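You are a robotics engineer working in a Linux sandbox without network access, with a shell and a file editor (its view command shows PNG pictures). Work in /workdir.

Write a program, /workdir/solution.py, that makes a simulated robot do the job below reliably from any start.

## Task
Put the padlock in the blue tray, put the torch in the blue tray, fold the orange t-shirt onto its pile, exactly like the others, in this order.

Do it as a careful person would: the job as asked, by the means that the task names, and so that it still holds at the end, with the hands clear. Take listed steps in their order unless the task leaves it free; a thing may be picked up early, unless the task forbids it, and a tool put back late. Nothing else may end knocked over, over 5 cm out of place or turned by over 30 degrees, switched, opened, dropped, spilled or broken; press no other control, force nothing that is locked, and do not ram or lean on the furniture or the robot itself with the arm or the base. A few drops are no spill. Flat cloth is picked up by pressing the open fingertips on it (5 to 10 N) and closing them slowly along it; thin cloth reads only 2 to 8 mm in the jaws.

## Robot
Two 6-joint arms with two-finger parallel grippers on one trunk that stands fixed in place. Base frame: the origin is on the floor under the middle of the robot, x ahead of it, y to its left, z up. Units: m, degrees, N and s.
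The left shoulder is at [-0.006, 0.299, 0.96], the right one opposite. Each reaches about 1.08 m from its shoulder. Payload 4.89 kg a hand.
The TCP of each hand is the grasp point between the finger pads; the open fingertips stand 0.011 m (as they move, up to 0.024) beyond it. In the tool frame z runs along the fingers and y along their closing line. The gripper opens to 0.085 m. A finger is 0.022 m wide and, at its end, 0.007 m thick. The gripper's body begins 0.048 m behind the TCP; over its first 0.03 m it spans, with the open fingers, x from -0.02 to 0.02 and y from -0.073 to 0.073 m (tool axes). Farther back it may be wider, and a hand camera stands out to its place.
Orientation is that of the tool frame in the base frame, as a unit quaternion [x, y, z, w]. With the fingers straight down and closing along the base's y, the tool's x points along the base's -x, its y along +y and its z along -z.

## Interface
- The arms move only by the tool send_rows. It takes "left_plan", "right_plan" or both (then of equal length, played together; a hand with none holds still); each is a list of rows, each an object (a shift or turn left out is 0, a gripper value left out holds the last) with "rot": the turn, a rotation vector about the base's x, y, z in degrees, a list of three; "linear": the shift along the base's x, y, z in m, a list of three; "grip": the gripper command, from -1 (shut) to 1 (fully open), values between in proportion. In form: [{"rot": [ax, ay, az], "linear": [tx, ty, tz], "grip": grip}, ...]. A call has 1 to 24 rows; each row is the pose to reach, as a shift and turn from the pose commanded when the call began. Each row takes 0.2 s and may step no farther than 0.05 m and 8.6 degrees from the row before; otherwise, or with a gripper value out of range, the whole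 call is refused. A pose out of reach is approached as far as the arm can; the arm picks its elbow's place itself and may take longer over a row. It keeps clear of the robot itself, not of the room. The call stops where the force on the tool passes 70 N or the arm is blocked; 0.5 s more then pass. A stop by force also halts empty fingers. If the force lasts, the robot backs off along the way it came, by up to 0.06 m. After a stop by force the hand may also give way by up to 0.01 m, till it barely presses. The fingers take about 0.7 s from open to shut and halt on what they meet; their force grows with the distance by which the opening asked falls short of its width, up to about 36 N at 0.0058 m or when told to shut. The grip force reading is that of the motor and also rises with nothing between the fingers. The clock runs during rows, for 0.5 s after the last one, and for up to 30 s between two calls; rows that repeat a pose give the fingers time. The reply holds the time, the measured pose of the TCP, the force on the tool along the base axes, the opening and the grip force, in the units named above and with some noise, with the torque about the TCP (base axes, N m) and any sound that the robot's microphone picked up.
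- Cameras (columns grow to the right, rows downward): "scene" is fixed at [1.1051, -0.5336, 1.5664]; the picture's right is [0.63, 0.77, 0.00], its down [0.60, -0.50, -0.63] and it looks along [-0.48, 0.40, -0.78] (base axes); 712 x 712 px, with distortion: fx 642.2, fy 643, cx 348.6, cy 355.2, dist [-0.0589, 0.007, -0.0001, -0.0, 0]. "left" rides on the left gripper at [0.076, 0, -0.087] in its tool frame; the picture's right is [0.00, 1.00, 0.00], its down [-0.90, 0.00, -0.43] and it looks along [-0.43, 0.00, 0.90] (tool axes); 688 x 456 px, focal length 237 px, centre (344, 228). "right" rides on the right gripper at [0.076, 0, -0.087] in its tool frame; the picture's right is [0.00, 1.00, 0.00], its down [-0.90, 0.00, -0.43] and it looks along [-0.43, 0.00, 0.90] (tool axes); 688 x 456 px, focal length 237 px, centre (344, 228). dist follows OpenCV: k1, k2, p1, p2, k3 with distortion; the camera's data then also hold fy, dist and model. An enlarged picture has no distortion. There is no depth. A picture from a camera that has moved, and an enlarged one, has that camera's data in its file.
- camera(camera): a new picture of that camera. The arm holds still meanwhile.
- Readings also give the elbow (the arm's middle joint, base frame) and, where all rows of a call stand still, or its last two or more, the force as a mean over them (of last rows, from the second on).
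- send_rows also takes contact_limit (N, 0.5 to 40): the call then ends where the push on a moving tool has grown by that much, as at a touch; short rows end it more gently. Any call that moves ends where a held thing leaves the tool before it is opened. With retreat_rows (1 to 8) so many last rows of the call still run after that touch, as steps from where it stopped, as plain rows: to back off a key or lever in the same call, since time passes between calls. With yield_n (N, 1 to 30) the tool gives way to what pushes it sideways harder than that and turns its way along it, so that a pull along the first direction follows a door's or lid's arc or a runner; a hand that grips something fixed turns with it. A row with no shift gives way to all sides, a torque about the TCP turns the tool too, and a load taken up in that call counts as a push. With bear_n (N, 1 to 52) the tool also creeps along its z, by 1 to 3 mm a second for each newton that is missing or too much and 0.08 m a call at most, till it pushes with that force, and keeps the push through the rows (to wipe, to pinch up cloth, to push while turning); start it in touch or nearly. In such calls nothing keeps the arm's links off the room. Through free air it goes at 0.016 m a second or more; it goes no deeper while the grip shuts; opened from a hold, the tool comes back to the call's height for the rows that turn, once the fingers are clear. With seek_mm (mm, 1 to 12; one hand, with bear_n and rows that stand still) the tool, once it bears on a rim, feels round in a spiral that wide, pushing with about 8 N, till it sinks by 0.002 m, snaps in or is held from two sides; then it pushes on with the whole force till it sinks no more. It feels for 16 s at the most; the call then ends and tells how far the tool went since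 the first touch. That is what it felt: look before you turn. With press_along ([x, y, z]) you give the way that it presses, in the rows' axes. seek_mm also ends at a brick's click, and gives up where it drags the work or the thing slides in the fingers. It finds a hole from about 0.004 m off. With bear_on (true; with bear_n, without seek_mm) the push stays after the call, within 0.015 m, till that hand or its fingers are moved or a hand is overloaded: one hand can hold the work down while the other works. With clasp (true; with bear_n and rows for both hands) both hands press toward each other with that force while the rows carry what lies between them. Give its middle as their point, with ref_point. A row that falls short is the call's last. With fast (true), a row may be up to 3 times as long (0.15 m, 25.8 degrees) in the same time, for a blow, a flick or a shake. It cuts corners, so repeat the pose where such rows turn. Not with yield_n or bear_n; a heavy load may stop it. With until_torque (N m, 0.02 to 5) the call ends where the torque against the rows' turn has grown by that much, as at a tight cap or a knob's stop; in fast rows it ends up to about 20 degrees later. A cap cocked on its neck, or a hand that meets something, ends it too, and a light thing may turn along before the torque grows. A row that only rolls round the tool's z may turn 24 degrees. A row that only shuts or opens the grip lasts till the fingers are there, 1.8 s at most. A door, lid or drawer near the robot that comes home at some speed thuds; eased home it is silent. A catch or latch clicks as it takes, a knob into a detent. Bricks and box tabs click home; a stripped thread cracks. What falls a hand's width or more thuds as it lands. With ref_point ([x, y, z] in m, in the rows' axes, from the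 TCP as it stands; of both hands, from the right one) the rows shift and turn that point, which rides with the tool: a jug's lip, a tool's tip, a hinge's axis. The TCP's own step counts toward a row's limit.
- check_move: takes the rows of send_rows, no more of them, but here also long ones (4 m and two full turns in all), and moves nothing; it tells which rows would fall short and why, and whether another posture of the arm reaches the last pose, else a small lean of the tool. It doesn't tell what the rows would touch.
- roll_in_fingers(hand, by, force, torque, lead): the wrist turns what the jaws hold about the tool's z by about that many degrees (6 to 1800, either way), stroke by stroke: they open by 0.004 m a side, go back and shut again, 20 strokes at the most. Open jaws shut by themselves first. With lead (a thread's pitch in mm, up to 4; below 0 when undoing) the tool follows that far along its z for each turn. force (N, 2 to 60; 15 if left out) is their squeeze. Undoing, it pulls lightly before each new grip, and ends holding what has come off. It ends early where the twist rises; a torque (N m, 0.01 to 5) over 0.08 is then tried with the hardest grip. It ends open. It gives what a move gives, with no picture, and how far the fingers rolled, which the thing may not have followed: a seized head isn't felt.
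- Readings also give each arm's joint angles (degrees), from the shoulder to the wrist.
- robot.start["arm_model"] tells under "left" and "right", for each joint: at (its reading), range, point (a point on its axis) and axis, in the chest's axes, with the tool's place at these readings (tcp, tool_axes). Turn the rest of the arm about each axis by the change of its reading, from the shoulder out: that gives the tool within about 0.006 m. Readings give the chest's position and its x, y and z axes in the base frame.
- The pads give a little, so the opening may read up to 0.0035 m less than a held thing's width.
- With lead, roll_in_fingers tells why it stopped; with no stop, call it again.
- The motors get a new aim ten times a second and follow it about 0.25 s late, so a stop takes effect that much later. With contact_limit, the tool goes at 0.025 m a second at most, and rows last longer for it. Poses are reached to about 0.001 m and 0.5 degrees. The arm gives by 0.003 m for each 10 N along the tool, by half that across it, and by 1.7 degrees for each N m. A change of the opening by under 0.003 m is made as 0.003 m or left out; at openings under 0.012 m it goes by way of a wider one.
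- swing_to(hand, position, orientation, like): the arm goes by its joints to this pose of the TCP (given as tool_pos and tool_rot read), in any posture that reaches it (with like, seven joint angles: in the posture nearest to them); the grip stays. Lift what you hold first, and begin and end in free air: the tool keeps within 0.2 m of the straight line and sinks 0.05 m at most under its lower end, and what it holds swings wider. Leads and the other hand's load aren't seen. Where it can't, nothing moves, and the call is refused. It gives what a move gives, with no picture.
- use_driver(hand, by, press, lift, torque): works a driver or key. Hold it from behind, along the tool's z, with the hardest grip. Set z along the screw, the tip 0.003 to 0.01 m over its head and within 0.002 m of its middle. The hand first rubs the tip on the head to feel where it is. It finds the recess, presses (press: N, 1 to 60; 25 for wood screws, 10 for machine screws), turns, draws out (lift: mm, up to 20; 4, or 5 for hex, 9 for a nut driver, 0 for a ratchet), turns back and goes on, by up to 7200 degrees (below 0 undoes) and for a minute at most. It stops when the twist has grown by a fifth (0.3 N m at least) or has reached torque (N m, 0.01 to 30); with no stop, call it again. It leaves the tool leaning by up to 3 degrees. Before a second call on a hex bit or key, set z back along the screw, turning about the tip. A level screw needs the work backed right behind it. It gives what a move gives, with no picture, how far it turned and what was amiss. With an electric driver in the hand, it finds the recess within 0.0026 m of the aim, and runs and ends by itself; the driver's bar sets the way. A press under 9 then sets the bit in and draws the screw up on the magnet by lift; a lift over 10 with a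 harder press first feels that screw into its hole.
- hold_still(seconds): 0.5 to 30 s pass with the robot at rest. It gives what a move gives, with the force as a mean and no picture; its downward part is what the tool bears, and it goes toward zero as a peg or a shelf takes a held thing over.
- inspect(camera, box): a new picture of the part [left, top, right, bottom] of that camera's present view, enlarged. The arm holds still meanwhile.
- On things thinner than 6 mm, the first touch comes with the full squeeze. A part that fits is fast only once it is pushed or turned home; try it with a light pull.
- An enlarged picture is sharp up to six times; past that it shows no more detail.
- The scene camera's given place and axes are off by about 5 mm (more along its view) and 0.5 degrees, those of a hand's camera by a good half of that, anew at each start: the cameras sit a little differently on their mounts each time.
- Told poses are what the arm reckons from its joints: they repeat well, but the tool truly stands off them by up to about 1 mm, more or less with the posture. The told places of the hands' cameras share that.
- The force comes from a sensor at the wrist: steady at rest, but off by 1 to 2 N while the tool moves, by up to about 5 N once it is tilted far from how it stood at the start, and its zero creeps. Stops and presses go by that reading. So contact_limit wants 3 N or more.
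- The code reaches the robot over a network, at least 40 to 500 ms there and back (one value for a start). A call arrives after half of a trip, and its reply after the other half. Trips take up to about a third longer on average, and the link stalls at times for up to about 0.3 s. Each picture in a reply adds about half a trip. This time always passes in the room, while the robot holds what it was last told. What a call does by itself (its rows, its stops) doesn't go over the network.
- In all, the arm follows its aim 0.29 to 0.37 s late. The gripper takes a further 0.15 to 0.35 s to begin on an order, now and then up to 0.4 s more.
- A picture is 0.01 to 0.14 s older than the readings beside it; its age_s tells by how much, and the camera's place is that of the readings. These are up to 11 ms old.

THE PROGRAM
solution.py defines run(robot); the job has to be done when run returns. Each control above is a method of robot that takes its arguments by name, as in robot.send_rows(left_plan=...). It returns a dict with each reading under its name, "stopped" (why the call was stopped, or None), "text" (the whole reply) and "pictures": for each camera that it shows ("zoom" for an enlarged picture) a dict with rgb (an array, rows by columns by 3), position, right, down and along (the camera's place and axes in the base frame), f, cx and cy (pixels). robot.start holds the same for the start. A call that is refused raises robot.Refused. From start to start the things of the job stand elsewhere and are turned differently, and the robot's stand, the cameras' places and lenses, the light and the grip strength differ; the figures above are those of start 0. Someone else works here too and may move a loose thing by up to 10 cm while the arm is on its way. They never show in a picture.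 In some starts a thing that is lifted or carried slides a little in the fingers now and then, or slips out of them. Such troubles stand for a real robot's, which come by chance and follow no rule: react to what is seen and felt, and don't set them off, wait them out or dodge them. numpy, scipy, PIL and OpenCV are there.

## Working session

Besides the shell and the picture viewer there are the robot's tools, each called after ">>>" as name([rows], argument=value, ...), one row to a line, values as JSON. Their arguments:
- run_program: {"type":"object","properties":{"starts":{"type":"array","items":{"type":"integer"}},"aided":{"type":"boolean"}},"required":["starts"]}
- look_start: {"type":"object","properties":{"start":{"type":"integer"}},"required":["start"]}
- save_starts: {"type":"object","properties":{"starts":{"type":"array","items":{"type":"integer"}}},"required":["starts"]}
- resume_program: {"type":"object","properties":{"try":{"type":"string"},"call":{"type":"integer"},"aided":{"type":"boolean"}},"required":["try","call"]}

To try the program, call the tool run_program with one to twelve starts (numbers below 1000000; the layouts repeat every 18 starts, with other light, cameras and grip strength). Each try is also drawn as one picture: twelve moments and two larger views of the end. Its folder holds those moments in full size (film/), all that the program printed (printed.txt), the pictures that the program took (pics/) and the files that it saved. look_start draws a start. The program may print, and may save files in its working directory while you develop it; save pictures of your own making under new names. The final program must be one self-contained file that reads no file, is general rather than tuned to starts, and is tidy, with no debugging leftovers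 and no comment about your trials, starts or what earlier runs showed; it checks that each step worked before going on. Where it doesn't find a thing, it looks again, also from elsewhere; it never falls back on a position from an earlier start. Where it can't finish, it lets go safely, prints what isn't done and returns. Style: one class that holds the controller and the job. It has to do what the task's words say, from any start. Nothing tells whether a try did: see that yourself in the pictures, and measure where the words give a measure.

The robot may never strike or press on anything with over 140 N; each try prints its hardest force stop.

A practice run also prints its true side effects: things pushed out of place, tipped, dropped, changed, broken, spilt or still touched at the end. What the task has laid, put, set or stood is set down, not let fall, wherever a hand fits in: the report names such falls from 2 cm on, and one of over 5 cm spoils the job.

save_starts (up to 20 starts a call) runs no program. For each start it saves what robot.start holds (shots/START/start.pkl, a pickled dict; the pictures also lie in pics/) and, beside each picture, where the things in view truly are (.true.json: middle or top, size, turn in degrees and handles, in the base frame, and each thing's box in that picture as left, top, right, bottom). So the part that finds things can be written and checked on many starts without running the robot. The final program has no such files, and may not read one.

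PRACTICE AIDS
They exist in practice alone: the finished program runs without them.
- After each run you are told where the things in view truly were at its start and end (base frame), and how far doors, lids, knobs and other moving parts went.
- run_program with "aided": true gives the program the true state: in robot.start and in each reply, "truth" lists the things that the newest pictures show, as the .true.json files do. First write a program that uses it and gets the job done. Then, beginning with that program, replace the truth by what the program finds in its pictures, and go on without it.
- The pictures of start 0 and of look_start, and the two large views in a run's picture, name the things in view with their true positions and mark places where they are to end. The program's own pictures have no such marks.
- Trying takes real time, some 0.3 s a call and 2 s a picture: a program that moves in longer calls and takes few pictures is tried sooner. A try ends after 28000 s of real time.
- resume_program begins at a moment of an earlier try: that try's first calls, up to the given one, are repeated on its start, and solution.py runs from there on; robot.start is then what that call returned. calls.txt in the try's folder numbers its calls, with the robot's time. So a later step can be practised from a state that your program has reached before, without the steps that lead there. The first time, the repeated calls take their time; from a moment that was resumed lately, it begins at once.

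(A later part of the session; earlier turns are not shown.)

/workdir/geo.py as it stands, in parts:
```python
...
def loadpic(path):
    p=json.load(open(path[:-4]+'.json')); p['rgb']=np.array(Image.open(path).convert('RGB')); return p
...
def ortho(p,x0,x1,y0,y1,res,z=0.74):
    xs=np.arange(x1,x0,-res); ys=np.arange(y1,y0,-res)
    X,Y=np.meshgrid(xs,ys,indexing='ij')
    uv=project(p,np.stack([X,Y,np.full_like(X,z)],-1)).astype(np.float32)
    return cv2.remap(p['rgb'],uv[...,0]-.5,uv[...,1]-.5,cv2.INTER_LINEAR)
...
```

View /workdir/view/o.png

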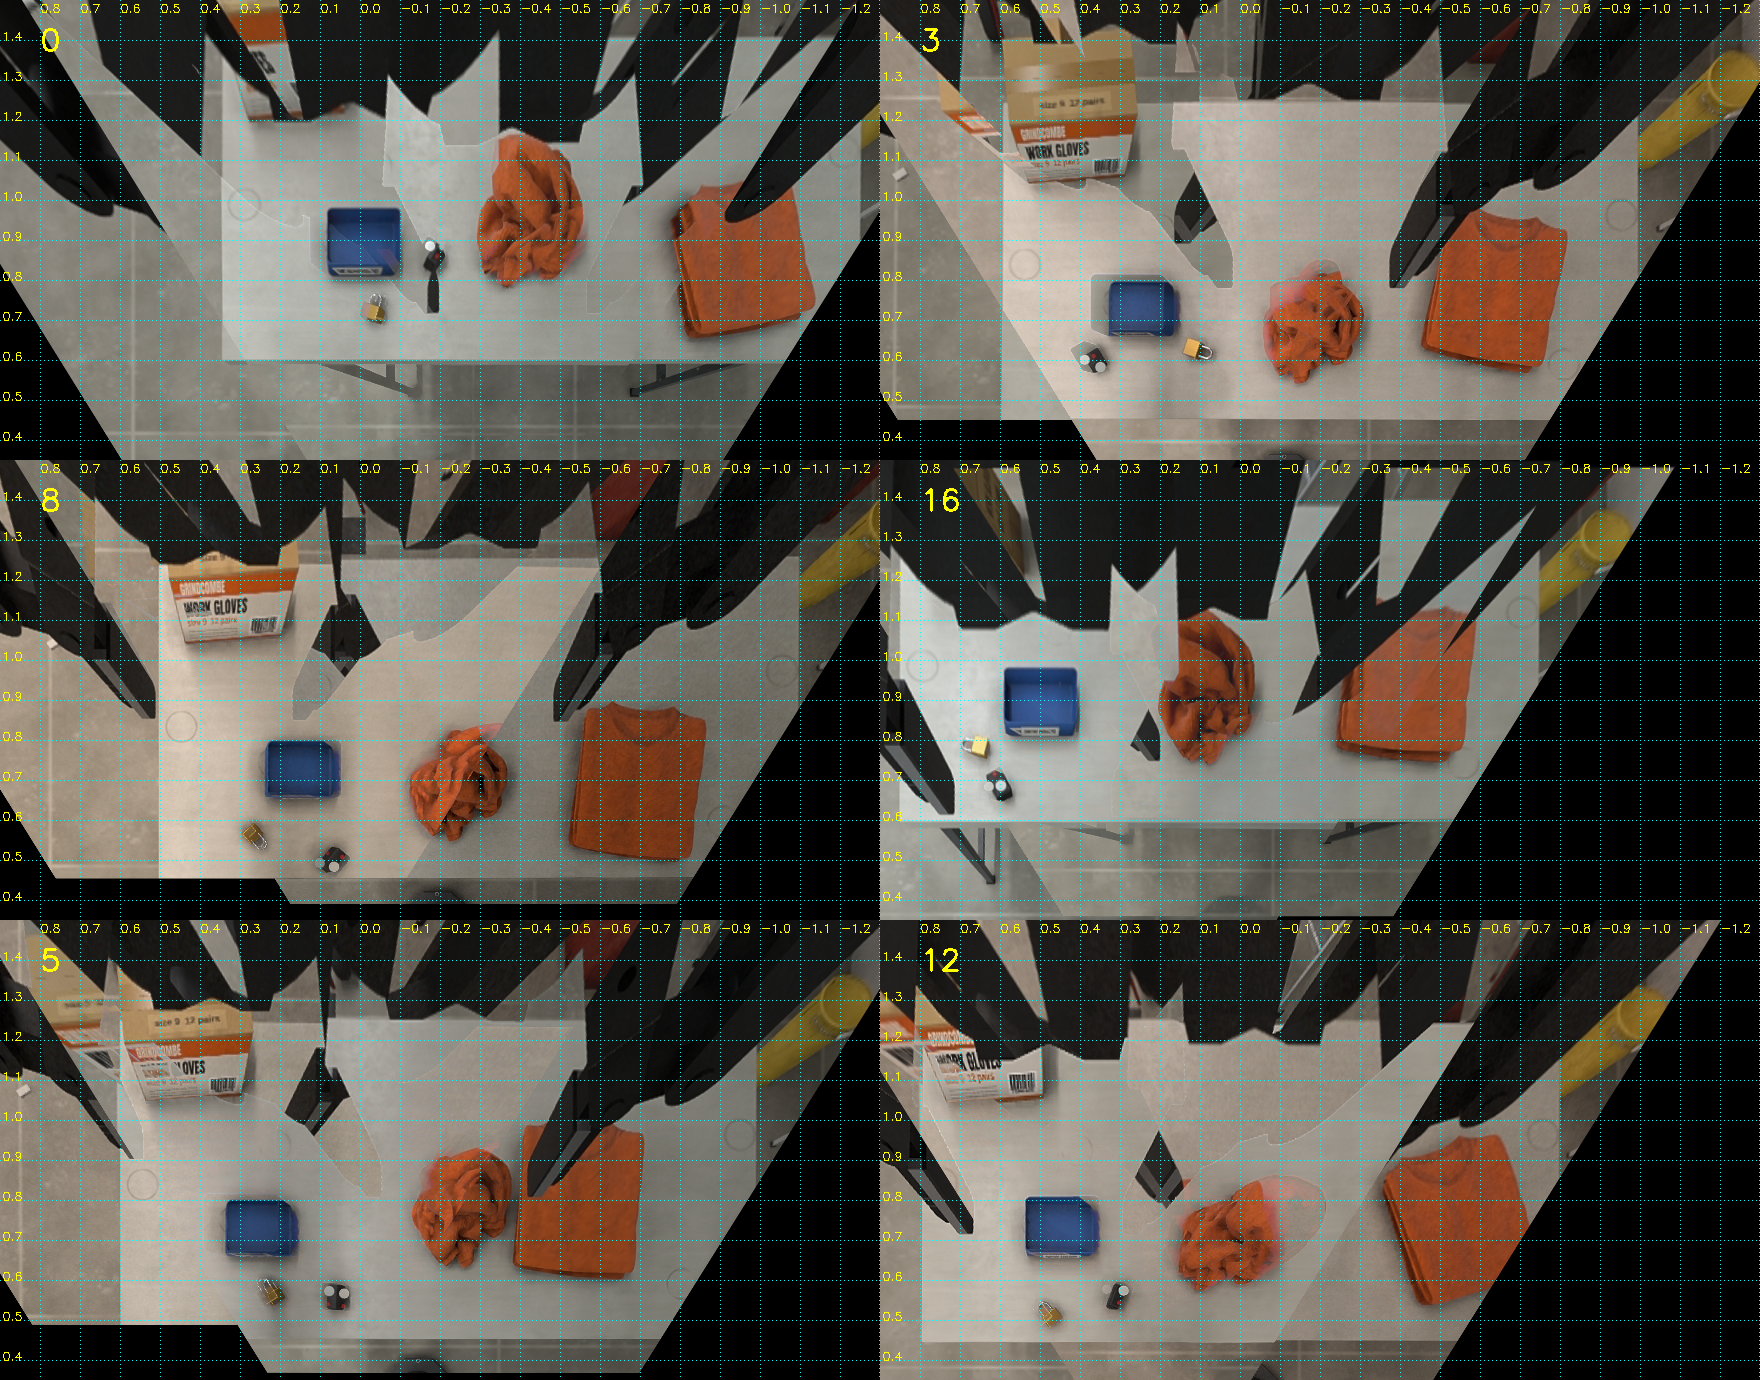

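```bash
cd /workdir; cat > solution.py <<'E'
import time, os, sys
import numpy as np
from scipy.spatial.transform import Rotation as Rot

DOWN = Rot.from_quat([0, 1, 0, 0])
def ori(yaw=0, pitch=0, roll=0):
    """pitch>0: the fingers lean toward the yawed +x."""
    return Rot.from_euler('z', yaw, degrees=True) * Rot.from_euler('y', -pitch, degrees=True) * DOWN * Rot.from_euler('z', roll, degrees=True)

class X:
    def __init__(s, robot):
        s.r = robot; s.last = robot.start; s.t0 = time.time()
        s.cmd = {h: (np.array(s.last[h+'_tool_pos']), Rot.from_quat(s.last[h+'_tool_rot'])) for h in ('left', 'right')}
    def log(s, tag, o):
        print(f"[{time.time()-s.t0:7.1f}] t={o.get('time_s')} {tag} stop={o.get('stopped')}", flush=True)
        for h in ('left','right'):
            if h+'_tool_pos' in o: print('    ', h, o[h+'_tool_pos'], o[h+'_contact_force'], o[h+'_gripper_width'], o[h+'_joint angles'])
    def go(s, h, p, R=None, step=0.045, grip=None, **kw):
        p0, R0 = s.cmd[h]; R = R0 if R is None else R; p = np.array(p, float)
        rv = (R * R0.inv()).as_rotvec(degrees=True)
        n = max(1, int(np.ceil(max(np.linalg.norm(p-p0)/step, np.linalg.norm(rv)/8))))
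        i = 0
        while i < n:
            m = min(24, n-i)
            rows = [dict(linear=list((p-p0)*k/n), rot=list(rv*k/n)) for k in range(1, m+1)]
            if grip is not None:
                for r in rows: r['grip'] = grip
            o = s.r.send_rows(**{h+'_plan': rows}, **kw); i += m
            s.log('go '+h, o); s.last = o
            if o['stopped']: break
        s.cmd[h] = (p, R) if not o['stopped'] else (np.array(o[h+'_tool_pos']), Rot.from_quat(o[h+'_tool_rot']))
        return o
    def cam(s, c):
        o = s.r.camera(camera=c); s.log('cam '+c, o); return o

def run(robot):
    x = X(robot)
    print(os.getcwd(), os.listdir('.'), sys.version)
    o = x.go('right', [0.6, -0.58, 1.1], ori(0, 30))
    print(o['text']); print(o.keys(), o['pictures'].keys())
    o = x.cam('right'); print(o['text']); print(o.get('truth'))
    x.go('right', [0.85, -0.62, 1.0], ori(0, 0)); x.cam('right')
    x.go('right', [0.52, -0.58, 0.9], ori(0, 75)); x.cam('right')
    x.go('right', [0.6, -0.4, 1.1], ori(0, 0))
    x.go('right', [0.68, -0.18, 0.95], ori(0, 0)); x.cam('right')
    x.go('right', [0.68, -0.18, 0.83], step=0.02)
    o = x.go('right', [0.68, -0.18, 0.83], grip=-1); print(o['text'])
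    x.cam('scene')
    x.go('right', [0.68, -0.18, 1.2], step=0.03); x.cam('scene')
    x.go('right', [0.7, -0.18, 1.65], ori(0, 90), step=0.03)
    x.go('left', [0.6, 0.4, 1.25], ori(-90, 90))
    x.cam('scene'); o = x.cam('left'); print(o.get('truth'))
    o = robot.hold_still(seconds=2); x.log('hold', o)
    o = robot.inspect(camera='left', box=[244, 50, 444, 250]); x.log('inspect', o); print(o['text'], {k:(v if k!='rgb' else v.shape) for k,v in o['pictures']['zoom'].items()})
    print(o.get('truth'))
E
```

```text
(no output)
```

>>> run_program(starts=[3], aided=true)

```text
start 3: the program ran to its end; ended at 42 s after 20 calls; force stops 0; side effects: crew tee is still touched; picture: runs/003_start3/film.png
truly, at the start (base frame, m): padlock middle [0.617, 0.096, 0.749], turned 162.0 degrees; blue tray inside top [0.72, 0.25, 0.744], turned -90.0 degrees; torch middle [0.599, 0.362, 0.754], turned 121.0 degrees; orange t-shirt middle [0.678, -0.18, 0.781], its own corners (two of the hem, then the upper outer ends) [[0.542, -0.137, 0.742], [0.678, -0.162, 0.741], [0.592, -0.257, 0.743], [0.608, -0.102, 0.741]], the middle of its top edge [0.818, -0.188, 0.749], 13% lying open; blue tray middle [0.72, 0.25, 0.757], turned -90.0 degrees
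truly, at the end (base frame, m): padlock middle [0.617, 0.096, 0.749], turned 162.0 degrees; blue tray inside top [0.72, 0.25, 0.744], turned -90.0 degrees; torch middle [0.599, 0.362, 0.754], turned 121.0 degrees; orange t-shirt middle [0.744, -0.178, 1.443], its own corners (two of the hem, then the upper outer ends) [[0.683, -0.24, 1.299], [0.759, -0.196, 1.511], [0.753, -0.233, 1.372], [0.718, -0.157, 1.141]], the middle of its top edge [0.837, -0.231, 1.285], 8% lying open
 [-0.1, -1.1, 0.0] 0.0852 [-9.0, 14.8, 0.0, 82.0, 96.8, 90.0, -9.0]
     right [0.7005, -0.1804, 1.6497] [-1.3, 3.7, 0.3] 0.0101 [14.2, 12.8, 0.0, 50.5, 153.0, 104.0, 0.1]
[  223.7] t=37.0 go left stop=None
     left [0.6023, 0.3996, 1.2462] [-0.7, 2.8, -0.1] 0.0852 [-35.9, 22.7, 0.0, 66.8, 3.3, 34.2, -175.2]
     right [0.7003, -0.18, 1.6502] [-1.1, 3.7, 1.0] 0.0101 [14.2, 12.8, 0.0, 50.4, 152.9, 104.0, 0.1]
[  229.8] t=None cam scene stop=None
[  236.2] t=None cam left stop=None
[{'name': 'padlock', 'centre': [0.617, 0.096, 0.749], 'size': [0.042, 0.069, 0.019], 'yaw': 162.0, 'tilt': 0, 'foot_top_z': [0.74, 0.759]}, {'name': 'blue tray inside', 'top': [0.72, 0.25, 0.744], 'size': [0.16, 0.12], 'yaw': -90.0}, {'name': 'torch', 'centre': [0.599, 0.362, 0.754], 'size': [0.042, 0.062, 0.028], 'yaw': 121.0, 'tilt': 0, 'foot_top_z': [0.74, 0.768]}, {'name': 'orange t-shirt', 'centre': [0.744, -0.178, 1.443], 'corners': [[0.837, -0.23, 1.285], [0.751, -0.052, 1.209], [0.708, -0.069, 1.192], [0.701, -0.272, 1.558]], 'top_z': 1.694, 'own_corners': [[0.684, -0.24, 1.299], [0.759, -0.196, 1.511], [0.753, -0.233, 1.372], [0.718, -0.157, 1.141]], 'lies_open': 0.08, 'neck': [0.837, -0.23, 1.285]}]
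[  261.6] t=41.1 hold stop=None
     left [0.6019, 0.3994, 1.2461] [-1.0, 2.9, -0.1] 0.0852 [-35.9, 22.9, 0.0, 66.7, 3.0, 34.4, -175.4]
     right [0.7001, -0.1801, 1.6502] [-0.8, 3.7, 0.8] 0.0101 [14.2, 12.8, 0.0, 50.4, 152.9, 104.0, 0.1]
[  266.0] t=None inspect stop=None
2.28 times; it has an f, cx and cy of its own {'position': array([0.5966, 0.4897, 1.1726]), 'right': array([ 0.999 ,  0.0285, -0.0326]), 'down': array([0.0186, 0.3985, 0.917 ]), 'along': array([ 0.0392, -0.9168,  0.3975]), 'f': 540.9, 'cx': 344.0, 'cy': 405.8, 'age_s': 0.096, 'rgb': (456, 688, 3)}
[{'name': 'padlock', 'centre': [0.617, 0.096, 0.749], 'size': [0.042, 0.069, 0.019], 'yaw': 162.0, 'tilt': 0, 'foot_top_z': [0.74, 0.759]}, {'name': 'blue tray inside', 'top': [0.72, 0.25, 0.744], 'size': [0.16, 0.12], 'yaw': -90.0}, {'name': 'torch', 'centre': [0.599, 0.362, 0.754], 'size': [0.042, 0.062, 0.028], 'yaw': 121.0, 'tilt': 0, 'foot_top_z': [0.74, 0.768]}, {'name': 'orange t-shirt', 'centre': [0.744, -0.178, 1.443], 'corners': [[0.837, -0.231, 1.285], [0.752, -0.053, 1.209], [0.708, -0.069, 1.192], [0.701, -0.272, 1.558]], 'top_z': 1.694, 'own_corners': [[0.683, -0.24, 1.299], [0.759, -0.196, 1.511], [0.753, -0.233, 1.372], [0.718, -0.157, 1.141]], 'lies_open': 0.08, 'neck': [0.837, -0.231, 1.285]}]
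```

```bash
cd /workdir/runs/003_start3; ls . pics film; cat calls.txt; cut -c1-260 printed.txt | head -120
```

```text
.:
calls.txt
film
film.png
pics
printed.txt
solution.py

film:
00_0s.png
01_6s.png
02_6s.png
03_14s.png
04_20s.png
05_24s.png
06_24s.png
07_28s.png
08_37s.png
09_37s.png
10_37s.png
11_42s.png

pics:
000_left.json
000_left.png
000_right.json
000_right.png
000_scene.json
000_scene.png
002_right.json
002_right.png
005_right.json
005_right.png
007_right.json
007_right.png
011_right.json
011_right.png
015_scene.json
015_scene.png
017_scene.json
017_scene.png
021_scene.json
021_scene.png
022_left.json
022_left.png
024_zoom.json
024_zoom.png
1 3.0 s send_rows
2 3.5 s camera
3 6.5 s send_rows
4 7.0 s camera
5 10.3 s send_rows
6 10.7 s camera
7 14.2 s send_rows
8 16.6 s send_rows
9 17.1 s camera
10 19.6 s send_rows
11 23.4 s send_rows
12 24.0 s camera
13 27.9 s send_rows
14 28.3 s camera
15 32.9 s send_rows
16 37.0 s send_rows
17 37.4 s camera
18 38.0 s camera
19 41.1 s hold_still
20 41.5 s inspect
/workdir/runs/003_start3 ['.link', 'solution.py', 'printed.txt', 'pics'] 3.13.15 (main, Aug  5 2026, 12:25:43) [GCC 15.3.0]
[    2.5] t=3.0 go right stop=None
     left [0.6715, 0.3807, 1.0827] [0.1, 0.1, -0.1] 0.0852 [-9.0, 14.8, 0.0, 82.0, 96.8, 90.0, -9.0]
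     right [0.6001, -0.5801, 1.0996] [-0.9, 1.0, 1.0] 0.0852 [-38.4, -5.1, 0.0, 112.1, 131.2, 71.7, -34.6]
time_s: 3.0
left_tool_pos: [0.6715, 0.3807, 1.0827]
left_tool_rot: [0.0, 1.0, 0.0, 0.001]
left_contact_force: [0.1, 0.1, -0.1]
left_torque: [-0.01, 0.0, -0.01]
left_gripper_width: 0.0852
left_grasp_force: 0.0
left_joint angles: [-9.0, 14.8, 0.0, 82.0, 96.8, 90.0, -9.0]
left_elbow: [0.1678, 0.4299, 1.3711]
right_tool_pos: [0.6001, -0.5801, 1.0996]
right_tool_rot: [-0.002, 0.966, 0.002, 0.259]
right_contact_force: [-0.9, 1.0, 1.0]
right_torque: [-0.15, -0.05, -0.08]
right_gripper_width: 0.0852
right_grasp_force: 0.0
right_joint angles: [-38.4, -5.1, 0.0, 112.1, 131.2, 71.7, -34.6]
right_elbow: [0.0348, -0.391, 1.383]
right joints allow a turn about the tool's z of: [210.0, -140.0]
chest position: [-0.0001, -0.0001, 0.96]
chest axes: [[1.0, -0.0001, 0.0], [0.0001, 1.0, 0.0], [0.0, 0.0, 1.0]]
dict_keys(['stopped', 'text', 'time_s', 'left_tool_pos', 'left_tool_rot', 'left_contact_force', 'left_torque', 'left_gripper_width', 'left_grasp_force', 'left_joint angles', 'left_elbow', 'right_tool_pos', 'right_tool_rot', 'right_contact_force', 'right_torque
[    4.5] t=None cam right stop=None
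taken
[{'name': 'padlock', 'centre': [0.617, 0.096, 0.749], 'size': [0.042, 0.069, 0.019], 'yaw': 162.0, 'tilt': 0, 'foot_top_z': [0.74, 0.759]}, {'name': 'blue tray inside', 'top': [0.72, 0.25, 0.744], 'size': [0.16, 0.12], 'yaw': -90.0}, {'name': 'torch', 'centre'
[    7.0] t=6.5 go right stop=None
     left [0.6715, 0.3809, 1.0827] [-0.4, -0.3, -0.1] 0.0852 [-9.0, 14.8, 0.0, 82.0, 96.8, 90.0, -9.0]
     right [0.8499, -0.62, 0.9998] [0.6, 0.0, 0.8] 0.0852 [-23.7, 47.1, 0.0, 43.9, 91.1, 89.9, -23.8]
[    9.1] t=None cam right stop=None
[   12.7] t=10.3 go right stop=None
     left [0.6715, 0.3806, 1.0828] [0.5, 0.2, -0.3] 0.0852 [-9.0, 14.8, 0.0, 82.0, 96.8, 90.0, -9.0]
     right [0.52, -0.5789, 0.9017] [-1.1, 3.0, 2.2] 0.0852 [-63.9, 46.2, 0.0, 151.3, 256.0, 30.2, -28.2]
[   14.2] t=None cam right stop=None
[   18.0] t=14.2 go right stop=None
     left [0.6714, 0.381, 1.0826] [0.0, 0.0, -0.7] 0.0852 [-9.0, 14.8, 0.0, 82.0, 96.8, 90.0, -9.0]
     right [0.5994, -0.3999, 1.1002] [0.0, 0.4, -0.7] 0.0852 [-12.2, 4.5, 0.0, 91.6, 96.0, 90.1, -12.0]
[   20.9] t=16.6 go right stop=None
     left [0.6714, 0.381, 1.0826] [-0.1, -0.5, -0.8] 0.0852 [-9.0, 14.8, 0.0, 82.0, 96.8, 90.0, -9.0]
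     right [0.6799, -0.1801, 0.9502] [0.1, 0.5, 0.0] 0.0852 [9.6, 26.4, 0.0, 85.8, 112.0, 90.1, 9.7]
[   22.1] t=None cam right stop=None
[   32.3] t=19.6 go right stop=None
     left [0.6713, 0.381, 1.0827] [0.2, -0.8, -0.5] 0.0852 [-9.0, 14.8, 0.0, 82.0, 96.8, 90.0, -9.0]
     right [0.6799, -0.18, 0.8305] [0.2, -0.3, 0.9] 0.0852 [9.5, 34.4, 0.0, 93.0, 127.3, 90.0, 9.7]
[   76.1] t=23.4 go right stop=None
     left [0.6713, 0.381, 1.0827] [0.0, -0.6, -0.7] 0.0852 [-9.0, 14.8, 0.0, 82.0, 96.8, 90.0, -9.0]
     right [0.6796, -0.1802, 0.8301] [-0.1, -0.2, 1.5] 0.0103 [9.6, 34.4, 0.0, 93.1, 127.4, 90.1, 9.7]
time_s: 23.4
left_tool_pos: [0.6713, 0.381, 1.0827]
left_tool_rot: [0.0, 1.0, 0.0, 0.0]
left_contact_force: [0.0, -0.6, -0.7]
left_mean force: [-0.09, -0.63, -0.63]
left_torque: [0.08, 0.0, -0.03]
left_gripper_width: 0.0852
left_grasp_force: 0.0
left_joint angles: [-9.0, 14.8, 0.0, 82.0, 96.8, 90.0, -9.0]
left_elbow: [0.1678, 0.4299, 1.3711]
right_tool_pos: [0.6796, -0.1802, 0.8301]
right_tool_rot: [0.001, 1.0, -0.001, 0.0]
right_contact_force: [-0.1, -0.2, 1.5]
right_mean force: [0.12, -0.16, 1.3]
right_torque: [-0.01, -0.01, 0.02]
right_gripper_width: 0.0103
right_grasp_force: 25.4
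right_joint angles: [9.6, 34.4, 0.0, 93.1, 127.4, 90.1, 9.7]
right_elbow: [0.295, -0.373, 1.3109]
right joints allow a turn about the tool's z of: [160.0, -180.0]
chest position: [-0.0001, 0.0, 0.96]
chest axes: [[1.0, 0.0, 0.0], [0.0, 1.0, 0.0], [0.0, 0.0, 1.0]]
[   84.4] t=None cam scene stop=None
[  132.1] t=27.9 go right stop=None
     left [0.6714, 0.381, 1.0826] [0.1, -1.1, -0.3] 0.0852 [-9.0, 14.8, 0.0, 82.0, 96.8, 90.0, -9.0]
     right [0.6799, -0.1798, 1.1998] [0.4, 0.3, -2.0] 0.0103 [9.6, 23.6, 0.0, 52.7, 76.2, 90.0, 9.7]
[  138.3] t=None cam scene stop=None
[  191.1] t=32.9 go right stop=None
     left [0.6714, 0.381, 1.0827] [-0.1, -1.1, 0.0] 0.0852 [-9.0, 14.8, 0.0, 82.0, 96.8, 90.0, -9.0]
     right [0.7005, -0.1804, 1.6497] [-1.3, 3.7, 0.3] 0.0101 [14.2, 12.8, 0.0, 50.5, 153.0, 104.0, 0.1]
[  223.7] t=37.0 go left stop=None
     left [0.6023, 0.3996, 1.2462] [-0.7, 2.8, -0.1] 0.0852 [-35.9, 22.7, 0.0, 66.8, 3.3, 34.2, -175.2]
     right [0.7003, -0.18, 1.6502] [-1.1, 3.7, 1.0] 0.0101 [14.2, 12.8, 0.0, 50.4, 152.9, 104.0, 0.1]
[  229.8] t=None cam scene stop=None
[  236.2] t=None cam left stop=None
[{'name': 'padlock', 'centre': [0.617, 0.096, 0.749], 'size': [0.042, 0.069, 0.019], 'yaw': 162.0, 'tilt': 0, 'foot_top_z': [0.74, 0.759]}, {'name': 'blue tray inside', 'top': [0.72, 0.25, 0.744], 'size': [0.16, 0.12], 'yaw': -90.0}, {'name': 'torch', 'centre'
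[  261.6] t=41.1 hold stop=None
     left [0.6019, 0.3994, 1.2461] [-1.0, 2.9, -0.1] 0.0852 [-35.9, 22.9, 0.0, 66.7, 3.0, 34.4, -175.4]
     right [0.7001, -0.1801, 1.6502] [-0.8, 3.7, 0.8] 0.0101 [14.2, 12.8, 0.0, 50.4, 152.9, 104.0, 0.1]
[  266.0] t=None inspect stop=None
2.28 times; it has an f, cx and cy of its own {'position': array([0.5966, 0.4897, 1.1726]), 'right': array([ 0.999 ,  0.0285, -0.0326]), 'down': array([0.0186, 0.3985, 0.917 ]), 'along': array([ 0.0392, -0.9168,  0.3975]), 'f': 540.9, 'cx': 344.0, 'cy': 405.8,
[{'name': 'padlock', 'centre': [0.617, 0.096, 0.749], 'size': [0.042, 0.069, 0.019], 'yaw': 162.0, 'tilt': 0, 'foot_top_z': [0.74, 0.759]}, {'name': 'blue tray inside', 'top': [0.72, 0.25, 0.744], 'size': [0.16, 0.12], 'yaw': -90.0}, {'name': 'torch', 'centre'
```

View /workdir/runs/003_start3/film.png

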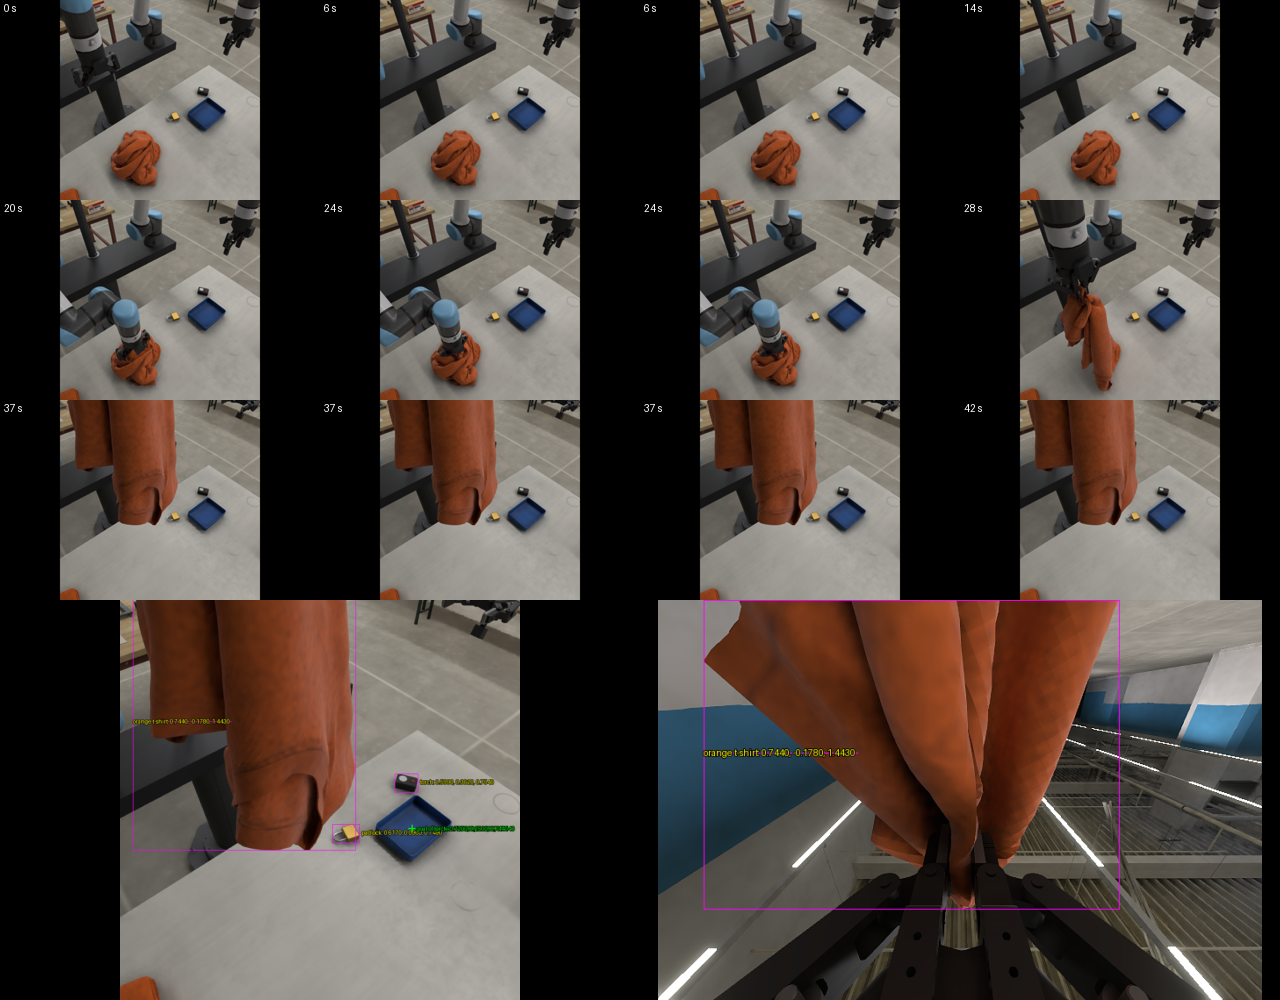

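```bash
cd /workdir; cat > m.py <<'E'
import sys, glob, os, numpy as np, cv2
from PIL import Image
# usage: m.py out cols width files...
out,cols,w=sys.argv[1],int(sys.argv[2]),int(sys.argv[3])
ims=[]
for f in sys.argv[4:]:
    im=np.array(Image.open(f).convert('RGB')); h=int(im.shape[0]*w/im.shape[1])
    im=cv2.resize(im,(w,h),interpolation=cv2.INTER_AREA)
    parts=f.split('/'); tag=parts[-1][:-4]
    run=[p for p in parts if 'start' in p]
    if run: tag=run[0].replace('start','s')+' '+tag
    cv2.putText(im,tag,(4,14),0,.45,(0,0,0),3); cv2.putText(im,tag,(4,14),0,.45,(255,255,0),1); ims.append(im)
rows=[]
for i in range(0,len(ims),cols):
    r=ims[i:i+cols]; H=max(x.shape[0] for x in r)
    r=[np.pad(x,((0,H-x.shape[0]),(0,0),(0,0))) for x in r]
    r=np.hstack(r); rows.append(np.pad(r,((0,0),(0,cols*w-r.shape[1]),(0,0))))
Image.fromarray(np.vstack(rows)).save('/workdir/view/'+out+'.png')
E
cd runs/003_start3/pics; python3 ../../../m.py a 2 688 002_right.png 005_right.png 007_right.png 011_right.png 022_left.png 024_zoom.png
```

```text
(no output)
```

View /workdir/view/a.png

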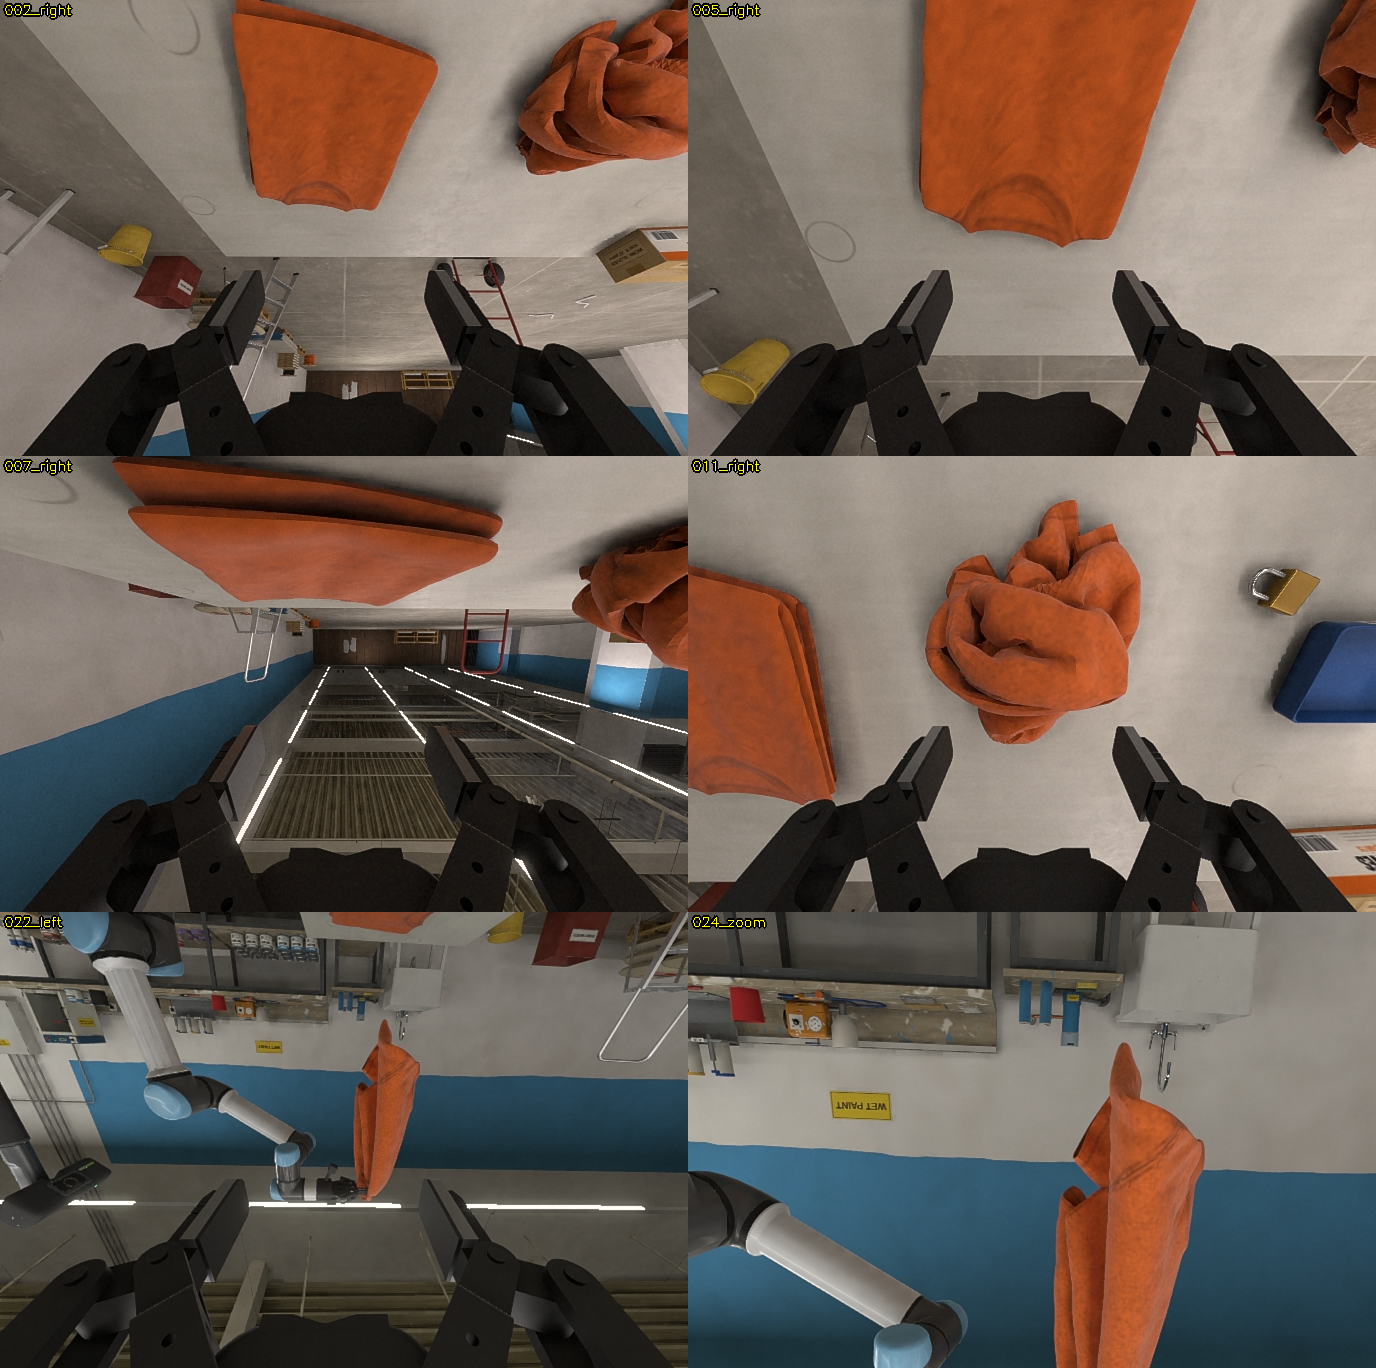

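```bash
which gcc g++ cc clang tcc rustc go as ld; python3 -c "import numba" ; python3 -c "import matplotlib"; python3 -c "import sklearn"; python3 -c "import skimage"; python3 -c "import torch"; lscpu | head -20; df -h /workdir
```

```text
Filesystem      Size  Used Avail Use% Mounted on
/dev/vda        252G  1.5G   80G   2% /which: no gcc in (/usr/local/sbin:/usr/local/bin:/usr/sbin:/usr/bin:/sbin:/bin)
which: no g++ in (/usr/local/sbin:/usr/local/bin:/usr/sbin:/usr/bin:/sbin:/bin)
which: no cc in (/usr/local/sbin:/usr/local/bin:/usr/sbin:/usr/bin:/sbin:/bin)
which: no clang in (/usr/local/sbin:/usr/local/bin:/usr/sbin:/usr/bin:/sbin:/bin)
which: no tcc in (/usr/local/sbin:/usr/local/bin:/usr/sbin:/usr/bin:/sbin:/bin)
which: no rustc in (/usr/local/sbin:/usr/local/bin:/usr/sbin:/usr/bin:/sbin:/bin)
which: no go in (/usr/local/sbin:/usr/local/bin:/usr/sbin:/usr/bin:/sbin:/bin)
which: no as in (/usr/local/sbin:/usr/local/bin:/usr/sbin:/usr/bin:/sbin:/bin)
which: no ld in (/usr/local/sbin:/usr/local/bin:/usr/sbin:/usr/bin:/sbin:/bin)
Traceback (most recent call last):
  File "<string>", line 1, in <module>
    import numba
ModuleNotFoundError: No module named 'numba'
Traceback (most recent call last):
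  File "<string>", line 1, in <module>
    import matplotlib
ModuleNotFoundError: No module named 'matplotlib'
Traceback (most recent call last):
  File "<string>", line 1, in <module>
    import sklearn
ModuleNotFoundError: No module named 'sklearn'
Traceback (most recent call last):
  File "<string>", line 1, in <module>
    import skimage
ModuleNotFoundError: No module named 'skimage'
Traceback (most recent call last):
  File "<string>", line 1, in <module>
    import torch
ModuleNotFoundError: No module named 'torch'
bash: lscpu: command not found
```

```bash
cd /workdir; cat > lib.py <<'E'
import time, os, re
import numpy as np, cv2
from scipy.spatial.transform import Rotation as Rot

HANDS = ('left', 'right')
SIDE = {'left': 1, 'right': -1}
OTHER = {'left': 'right', 'right': 'left'}
UP = np.array([0., 0., 1.])
DOWN = Rot.from_quat([0, 1, 0, 0])
TZ = 0.74

def ori(yaw=0, pitch=0, roll=0):
    return Rot.from_euler('ZY', [yaw, -pitch], degrees=True) * DOWN * Rot.from_euler('z', roll, degrees=True)
def unit(v):
    v = np.asarray(v, float); return v / (np.linalg.norm(v) + 1e-12)
def wrap(a): return (a + 180) % 360 - 180
def heading(v): return np.degrees(np.arctan2(v[1], v[0]))
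def toward(a): return np.array([np.cos(np.radians(a)), np.sin(np.radians(a)), 0.])
def P3(p, z): return np.array([p[0], p[1], z], float)
def base(h): return np.array([0.06, 0.42 * SIDE[h], 0.96])

def ik(h, p, R):
    """returns (joints[6] or None, stretch of the two long links, elbow, wrist1, wrist2)"""
    s = SIDE[h]; M = R.as_matrix(); zt = M[:, 2]
    W = np.asarray(p) - 0.242 * zt - base(h)
    rho = np.hypot(W[0], W[1])
    if rho < 0.14: return None, 0, None
    phi = np.arctan2(W[1], W[0]) + s * np.arcsin(0.134 / rho)
    r = np.array([np.cos(phi), np.sin(phi), 0]); n = np.array([-r[1], r[0], 0])
    q6 = np.arccos(np.clip(-s * zt @ n, -1, 1))
    beta = np.arctan2(zt @ r, -zt[2])
    d = r * np.cos(beta) + UP * np.sin(beta)
    a, b = W @ r - 0.1 * np.cos(beta), W[2] - 0.1 * np.sin(beta)
    D = np.hypot(a, b)
    c = (D * D - .425 ** 2 - .392 ** 2) / (2 * .425 * .392)
    if abs(c) > 1: return None, D, None
    q4 = np.arccos(c); q2 = np.arctan2(a, b) - np.arctan2(.392 * np.sin(q4), .425 + .392 * np.cos(q4))
    q7 = np.arctan2(np.cross(-d, M[:, 0]) @ (-s * zt), -d @ M[:, 0])
    q = np.degrees([-s * phi, q2, q4, beta + q2 + q4, q6, q7])
    el = base(h) + .425 * (r * np.sin(q2) + UP * np.cos(q2)); w1 = base(h) + a * r + b * UP
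    return q, D, np.array([el, w1, w1 - s * .134 * n, W + base(h)])
LO = np.array([-165, -90, 8, -60, 12, -170]); HI = np.array([165, 107, 160, 268, 165, 170])
def ok(h, p, R):
    q = ik(h, p, R)[0]
    return q is not None and bool(np.all(q > LO) and np.all(q < HI))

def project(p, P):
    P = np.asarray(P, float) - p['position']
    z = P @ p['along']; zz = np.maximum(z, 1e-3); x = P @ p['right'] / zz; y = P @ p['down'] / zz
    if 'dist' in p:
        r2 = np.minimum(x * x + y * y, 3); g = 1 + p['dist'][0] * r2 + p['dist'][1] * r2 ** 2
        x, y = x * g, y * g
    u = np.where(z > 1e-3, p['cx'] + p['f'] * x, -1e4)
    return np.stack([u - .5, p['cy'] + p.get('fy', p['f']) * y - .5], -1)
def ray(p, uv):
    uv = np.asarray(uv, float) + .5
    x0 = (uv[..., 0] - p['cx']) / p['f']; y0 = (uv[..., 1] - p['cy']) / p.get('fy', p['f']); x, y = x0, y0
    if 'dist' in p:
        for _ in range(5):
            r2 = x * x + y * y; g = 1 + p['dist'][0] * r2 + p['dist'][1] * r2 ** 2; x, y = x0 / g, y0 / g
    return x[..., None] * p['right'] + y[..., None] * p['down'] + p['along']
def on_plane(p, uv, z):
    d = ray(p, uv); return p['position'] + d * ((z - p['position'][2]) / d[..., 2])[..., None]
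def orange(rgb):
    c = cv2.GaussianBlur(rgb, (0, 0), .7).astype(np.float32); r, g, b = c[..., 0], c[..., 1], c[..., 2]
    return (r > 1.55 * g) & (r > 1.9 * b) & (r - g > 14) & (g > .8 * b)

class Base:
    def __init__(s, robot):
        s.r = robot; s.t0 = time.time(); s.o = robot.start
        m = re.search(r'start(\d+)', os.getcwd()); s.no = int(m.group(1)) if m else -1
        s.truth = {}; s.note(robot.start)
    def note(s, o):
        for t in o.get('truth') or []: s.truth[t['name']] = t
    def pos(s, h): return np.array(s.o[h + '_tool_pos'])
    def rot(s, h): return Rot.from_quat(s.o[h + '_tool_rot'])
    def width(s, h): return s.o[h + '_gripper_width']
    def force(s, h): return np.array(s.o.get(h + '_mean force', s.o[h + '_contact_force']))
    def log(s, tag, hands=HANDS):
        o = s.o
        print(f"[{time.time()-s.t0:6.0f}] t={o['time_s']} {tag}" + (f" STOP={o['stopped']}" if o['stopped'] else '') + ''.join(
            f" | {h[0]} {np.round(s.pos(h),3).tolist()} F{np.round(s.force(h),1).tolist()} w{s.width(h)*1000:.1f}" for h in hands), flush=True)
    def send(s, tag='', **kw):
        s.o = s.r.send_rows(**kw); s.note(s.o)
        s.log(tag, [h for h in HANDS if h + '_plan' in kw])
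        extra = [l for l in s.o['text'].split('\n') if not re.match(r'(time_s|left_|right_|chest|(left|right) joints allow)', l)]
        if extra: print('       ', extra)
        return s.o
    def move(s, tag='', step=0.048, turn=8.3, hold=0, **kw):
        """left=/right=: list of (pos, rot[, grip]) waypoints, equally many for both hands."""
        ways = {h: kw.pop(h) for h in HANDS if h in kw}
        ways = {h: (w if isinstance(w, list) else [w]) for h, w in ways.items()}
        if step > 0.05: kw['fast'] = True; turn = max(turn, min(25, step * 170))
        cur = {h: (s.pos(h), s.rot(h)) for h in ways}; poses = {h: [] for h in ways}
        for i in range(len(next(iter(ways.values())))):
            seg = {}; n = 1
            for h, w in ways.items():
                p0, R0 = cur[h]; p = p0 if w[i][0] is None else np.array(w[i][0], float); R = R0 if w[i][1] is None else w[i][1]
                rv = (R * R0.inv()).as_rotvec()
                seg[h] = (p0, R0, p, rv, w[i][2] if len(w[i]) > 2 else None); cur[h] = (p, R)
                n = max(n, int(np.ceil(max(np.linalg.norm(p - p0) / step, np.degrees(np.linalg.norm(rv)) / turn) - 1e-6)))
            for h, (p0, R0, p, rv, g) in seg.items():
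                poses[h] += [(p0 + (p - p0) * k / n, Rot.from_rotvec(rv * k / n) * R0, g) for k in range(1, n + 1)]
        for h in poses: poses[h] += [poses[h][-1]] * hold
        for h in poses:
            bad = [k for k, (p, R, g) in enumerate(poses[h]) if not ok(h, p, R)]
            if bad: print('   !! ik', tag, h, bad, poses[h][bad[0]][0], ik(h, *poses[h][bad[0]][:2])[:2])
        return s.play(tag, poses, **kw)
    def play(s, tag, poses, **kw):
        N = len(next(iter(poses.values()))); calls = -(-N // 24); per = -(-N // calls)
        org = {h: (s.pos(h), s.rot(h)) for h in poses}
        for i in range(0, N, per):
            plan = {}
            for h in poses:
                p0, R0 = org[h]; rows = []
                for p, R, g in poses[h][i:i + per]:
                    row = dict(linear=(p - p0).tolist(), rot=(R * R0.inv()).as_rotvec(degrees=True).tolist())
                    if g is not None: row['grip'] = float(g)
                    rows.append(row)
                plan[h + '_plan'] = rows; org[h] = (p, R)
            o = s.send(tag, **plan, **kw)
            if o['stopped']: break
        return o
    def cam(s, c, box=None):
        o = s.r.camera(camera=c) if box is None else s.r.inspect(camera=c, box=[int(v) for v in box])
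        s.note(o); t = s.truth.get('orange t-shirt')
        print('   pic', c, {k: t.get(k) for k in ('own_corners', 'neck', 'lies_open')} if t else '')
        return o['pictures']['zoom' if box is not None else c]
def G(w): return 2 * w / 0.085 - 1
E
python3 -c "
from lib import *
print(ik('right',[0.7003,-0.18,1.65],ori(0,90))[0], [14.2, 12.8, 50.4, 152.9, 104.0, 0.1])
print(ik('right',[0.6,-0.58,1.1],ori(0,30))[0], [-38.4, -5.1, 112.1, 131.2, 71.7, -34.6])
print(ik('left',[0.4718, 0.0399, 1.1021],ori(0,0))[0], [28.9, 7.3, 88.2, 95.5, 90.0, 28.8])
print(ik('left',[0.6,0.4,1.25],ori(-90,90))[0], [-35.9, 22.7, 66.8, 3.3, 34.2, -175.2])
print(ik('right',[0.52,-0.58,0.9],ori(0,75))[0], [-63.9, 46.2, 151.3, 256.0, 30.2, -28.2])
for z in (0.75,0.85,1.0,1.15,1.3,1.5,1.6,1.7,1.8):
    out=[]
    for pit in (0,15,30,45,60,75,90,110):
        rs=[r for r in np.arange(0.2,1.2,0.005) if ok('right',base('right')*[1,1,0]+[r,0,z],ori(-8,pit))]
        out.append(f'{pit}:{min(rs):.2f}-{max(rs):.2f}' if rs else f'{pit}:-')
    print(z,out)
"
cat > top.py <<'E'
from geo import *
import sys
B=(0.5,1.0,-0.45,0.05,0.0008)
p=loadpic('/workdir/runs/003_start3/pics/011_right.png')
im=ortho(p,*B,z=0.745)
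for q in [[0.542,-0.137],[0.678,-0.162],[0.592,-0.257],[0.608,-0.102],[0.818,-0.188]]:
    cv2.circle(im,(int((B[3]-q[1])/B[4]),int((B[1]-q[0])/B[4])),4,(0,255,0),-1)
Image.fromarray(im).save('view/a.png')
E
python3 top.py
```

```text
[1.43236855e+01 1.29011090e+01 5.04650870e+01 1.53366196e+02
 1.04323686e+02 4.01543693e-15] [14.2, 12.8, 50.4, 152.9, 104.0, 0.1]
[-38.28350825  -5.10346424 112.1654593  131.44173527  71.95423453
 -34.35420754] [-38.4, -5.1, 112.1, 131.2, 71.7, -34.6]
[28.87350755  7.29208738 88.19191577 95.48400315 90.         28.87350755] [28.9, 7.3, 88.2, 95.5, 90.0, 28.8]
[ -35.61632964   24.50543196   65.01468534   -0.4798827    35.61632964
 -180.        ] [-35.9, 22.7, 66.8, 3.3, 34.2, -175.2]
[-64.18665268  46.84704242 150.964329   256.20524253  29.59440084
 -28.15011177] [-63.9, 46.2, 151.3, 256.0, 30.2, -28.2]
0.75 ['0:0.28-0.92', '15:0.34-0.98', '30:0.39-1.03', '45:0.40-1.06', '60:0.50-1.06', '75:0.60-1.05', '90:0.69-1.00', '110:0.78-0.90']
0.85 ['0:0.21-0.91', '15:0.31-0.98', '30:0.39-1.03', '45:0.43-1.06', '60:0.44-1.08', '75:0.55-1.07', '90:0.66-1.04', '110:0.78-0.97']
1.0 ['0:0.20-0.87', '15:0.21-0.95', '30:0.26-1.01', '45:0.31-1.05', '60:0.43-1.08', '75:0.45-1.08', '90:0.55-1.06', '110:0.72-1.01']
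1.15 ['0:0.20-0.80', '15:0.21-0.88', '30:0.26-0.95', '45:0.31-1.01', '60:0.35-1.05', '75:0.37-1.07', '90:0.42-1.06', '110:0.57-1.02']
1.3 ['0:0.20-0.68', '15:0.21-0.77', '30:0.26-0.86', '45:0.31-0.94', '60:0.35-0.99', '75:0.37-1.02', '90:0.38-1.03', '110:0.37-1.00']
1.5 ['0:0.20-0.36', '15:0.21-0.50', '30:0.26-0.64', '45:0.31-0.76', '60:0.35-0.85', '75:0.37-0.91', '90:0.38-0.94', '110:0.37-0.93']
1.6 ['0:-', '15:-', '30:0.27-0.39', '45:0.31-0.60', '60:0.35-0.73', '75:0.37-0.82', '90:0.38-0.86', '110:0.37-0.87']
1.7 ['0:-', '15:-', '30:-', '45:-', '60:0.35-0.54', '75:0.37-0.68', '90:0.38-0.76', '110:0.37-0.80']
1.8 ['0:-', '15:-', '30:-', '45:-', '60:-', '75:0.37-0.43', '90:0.38-0.60', '110:0.37-0.68']
```

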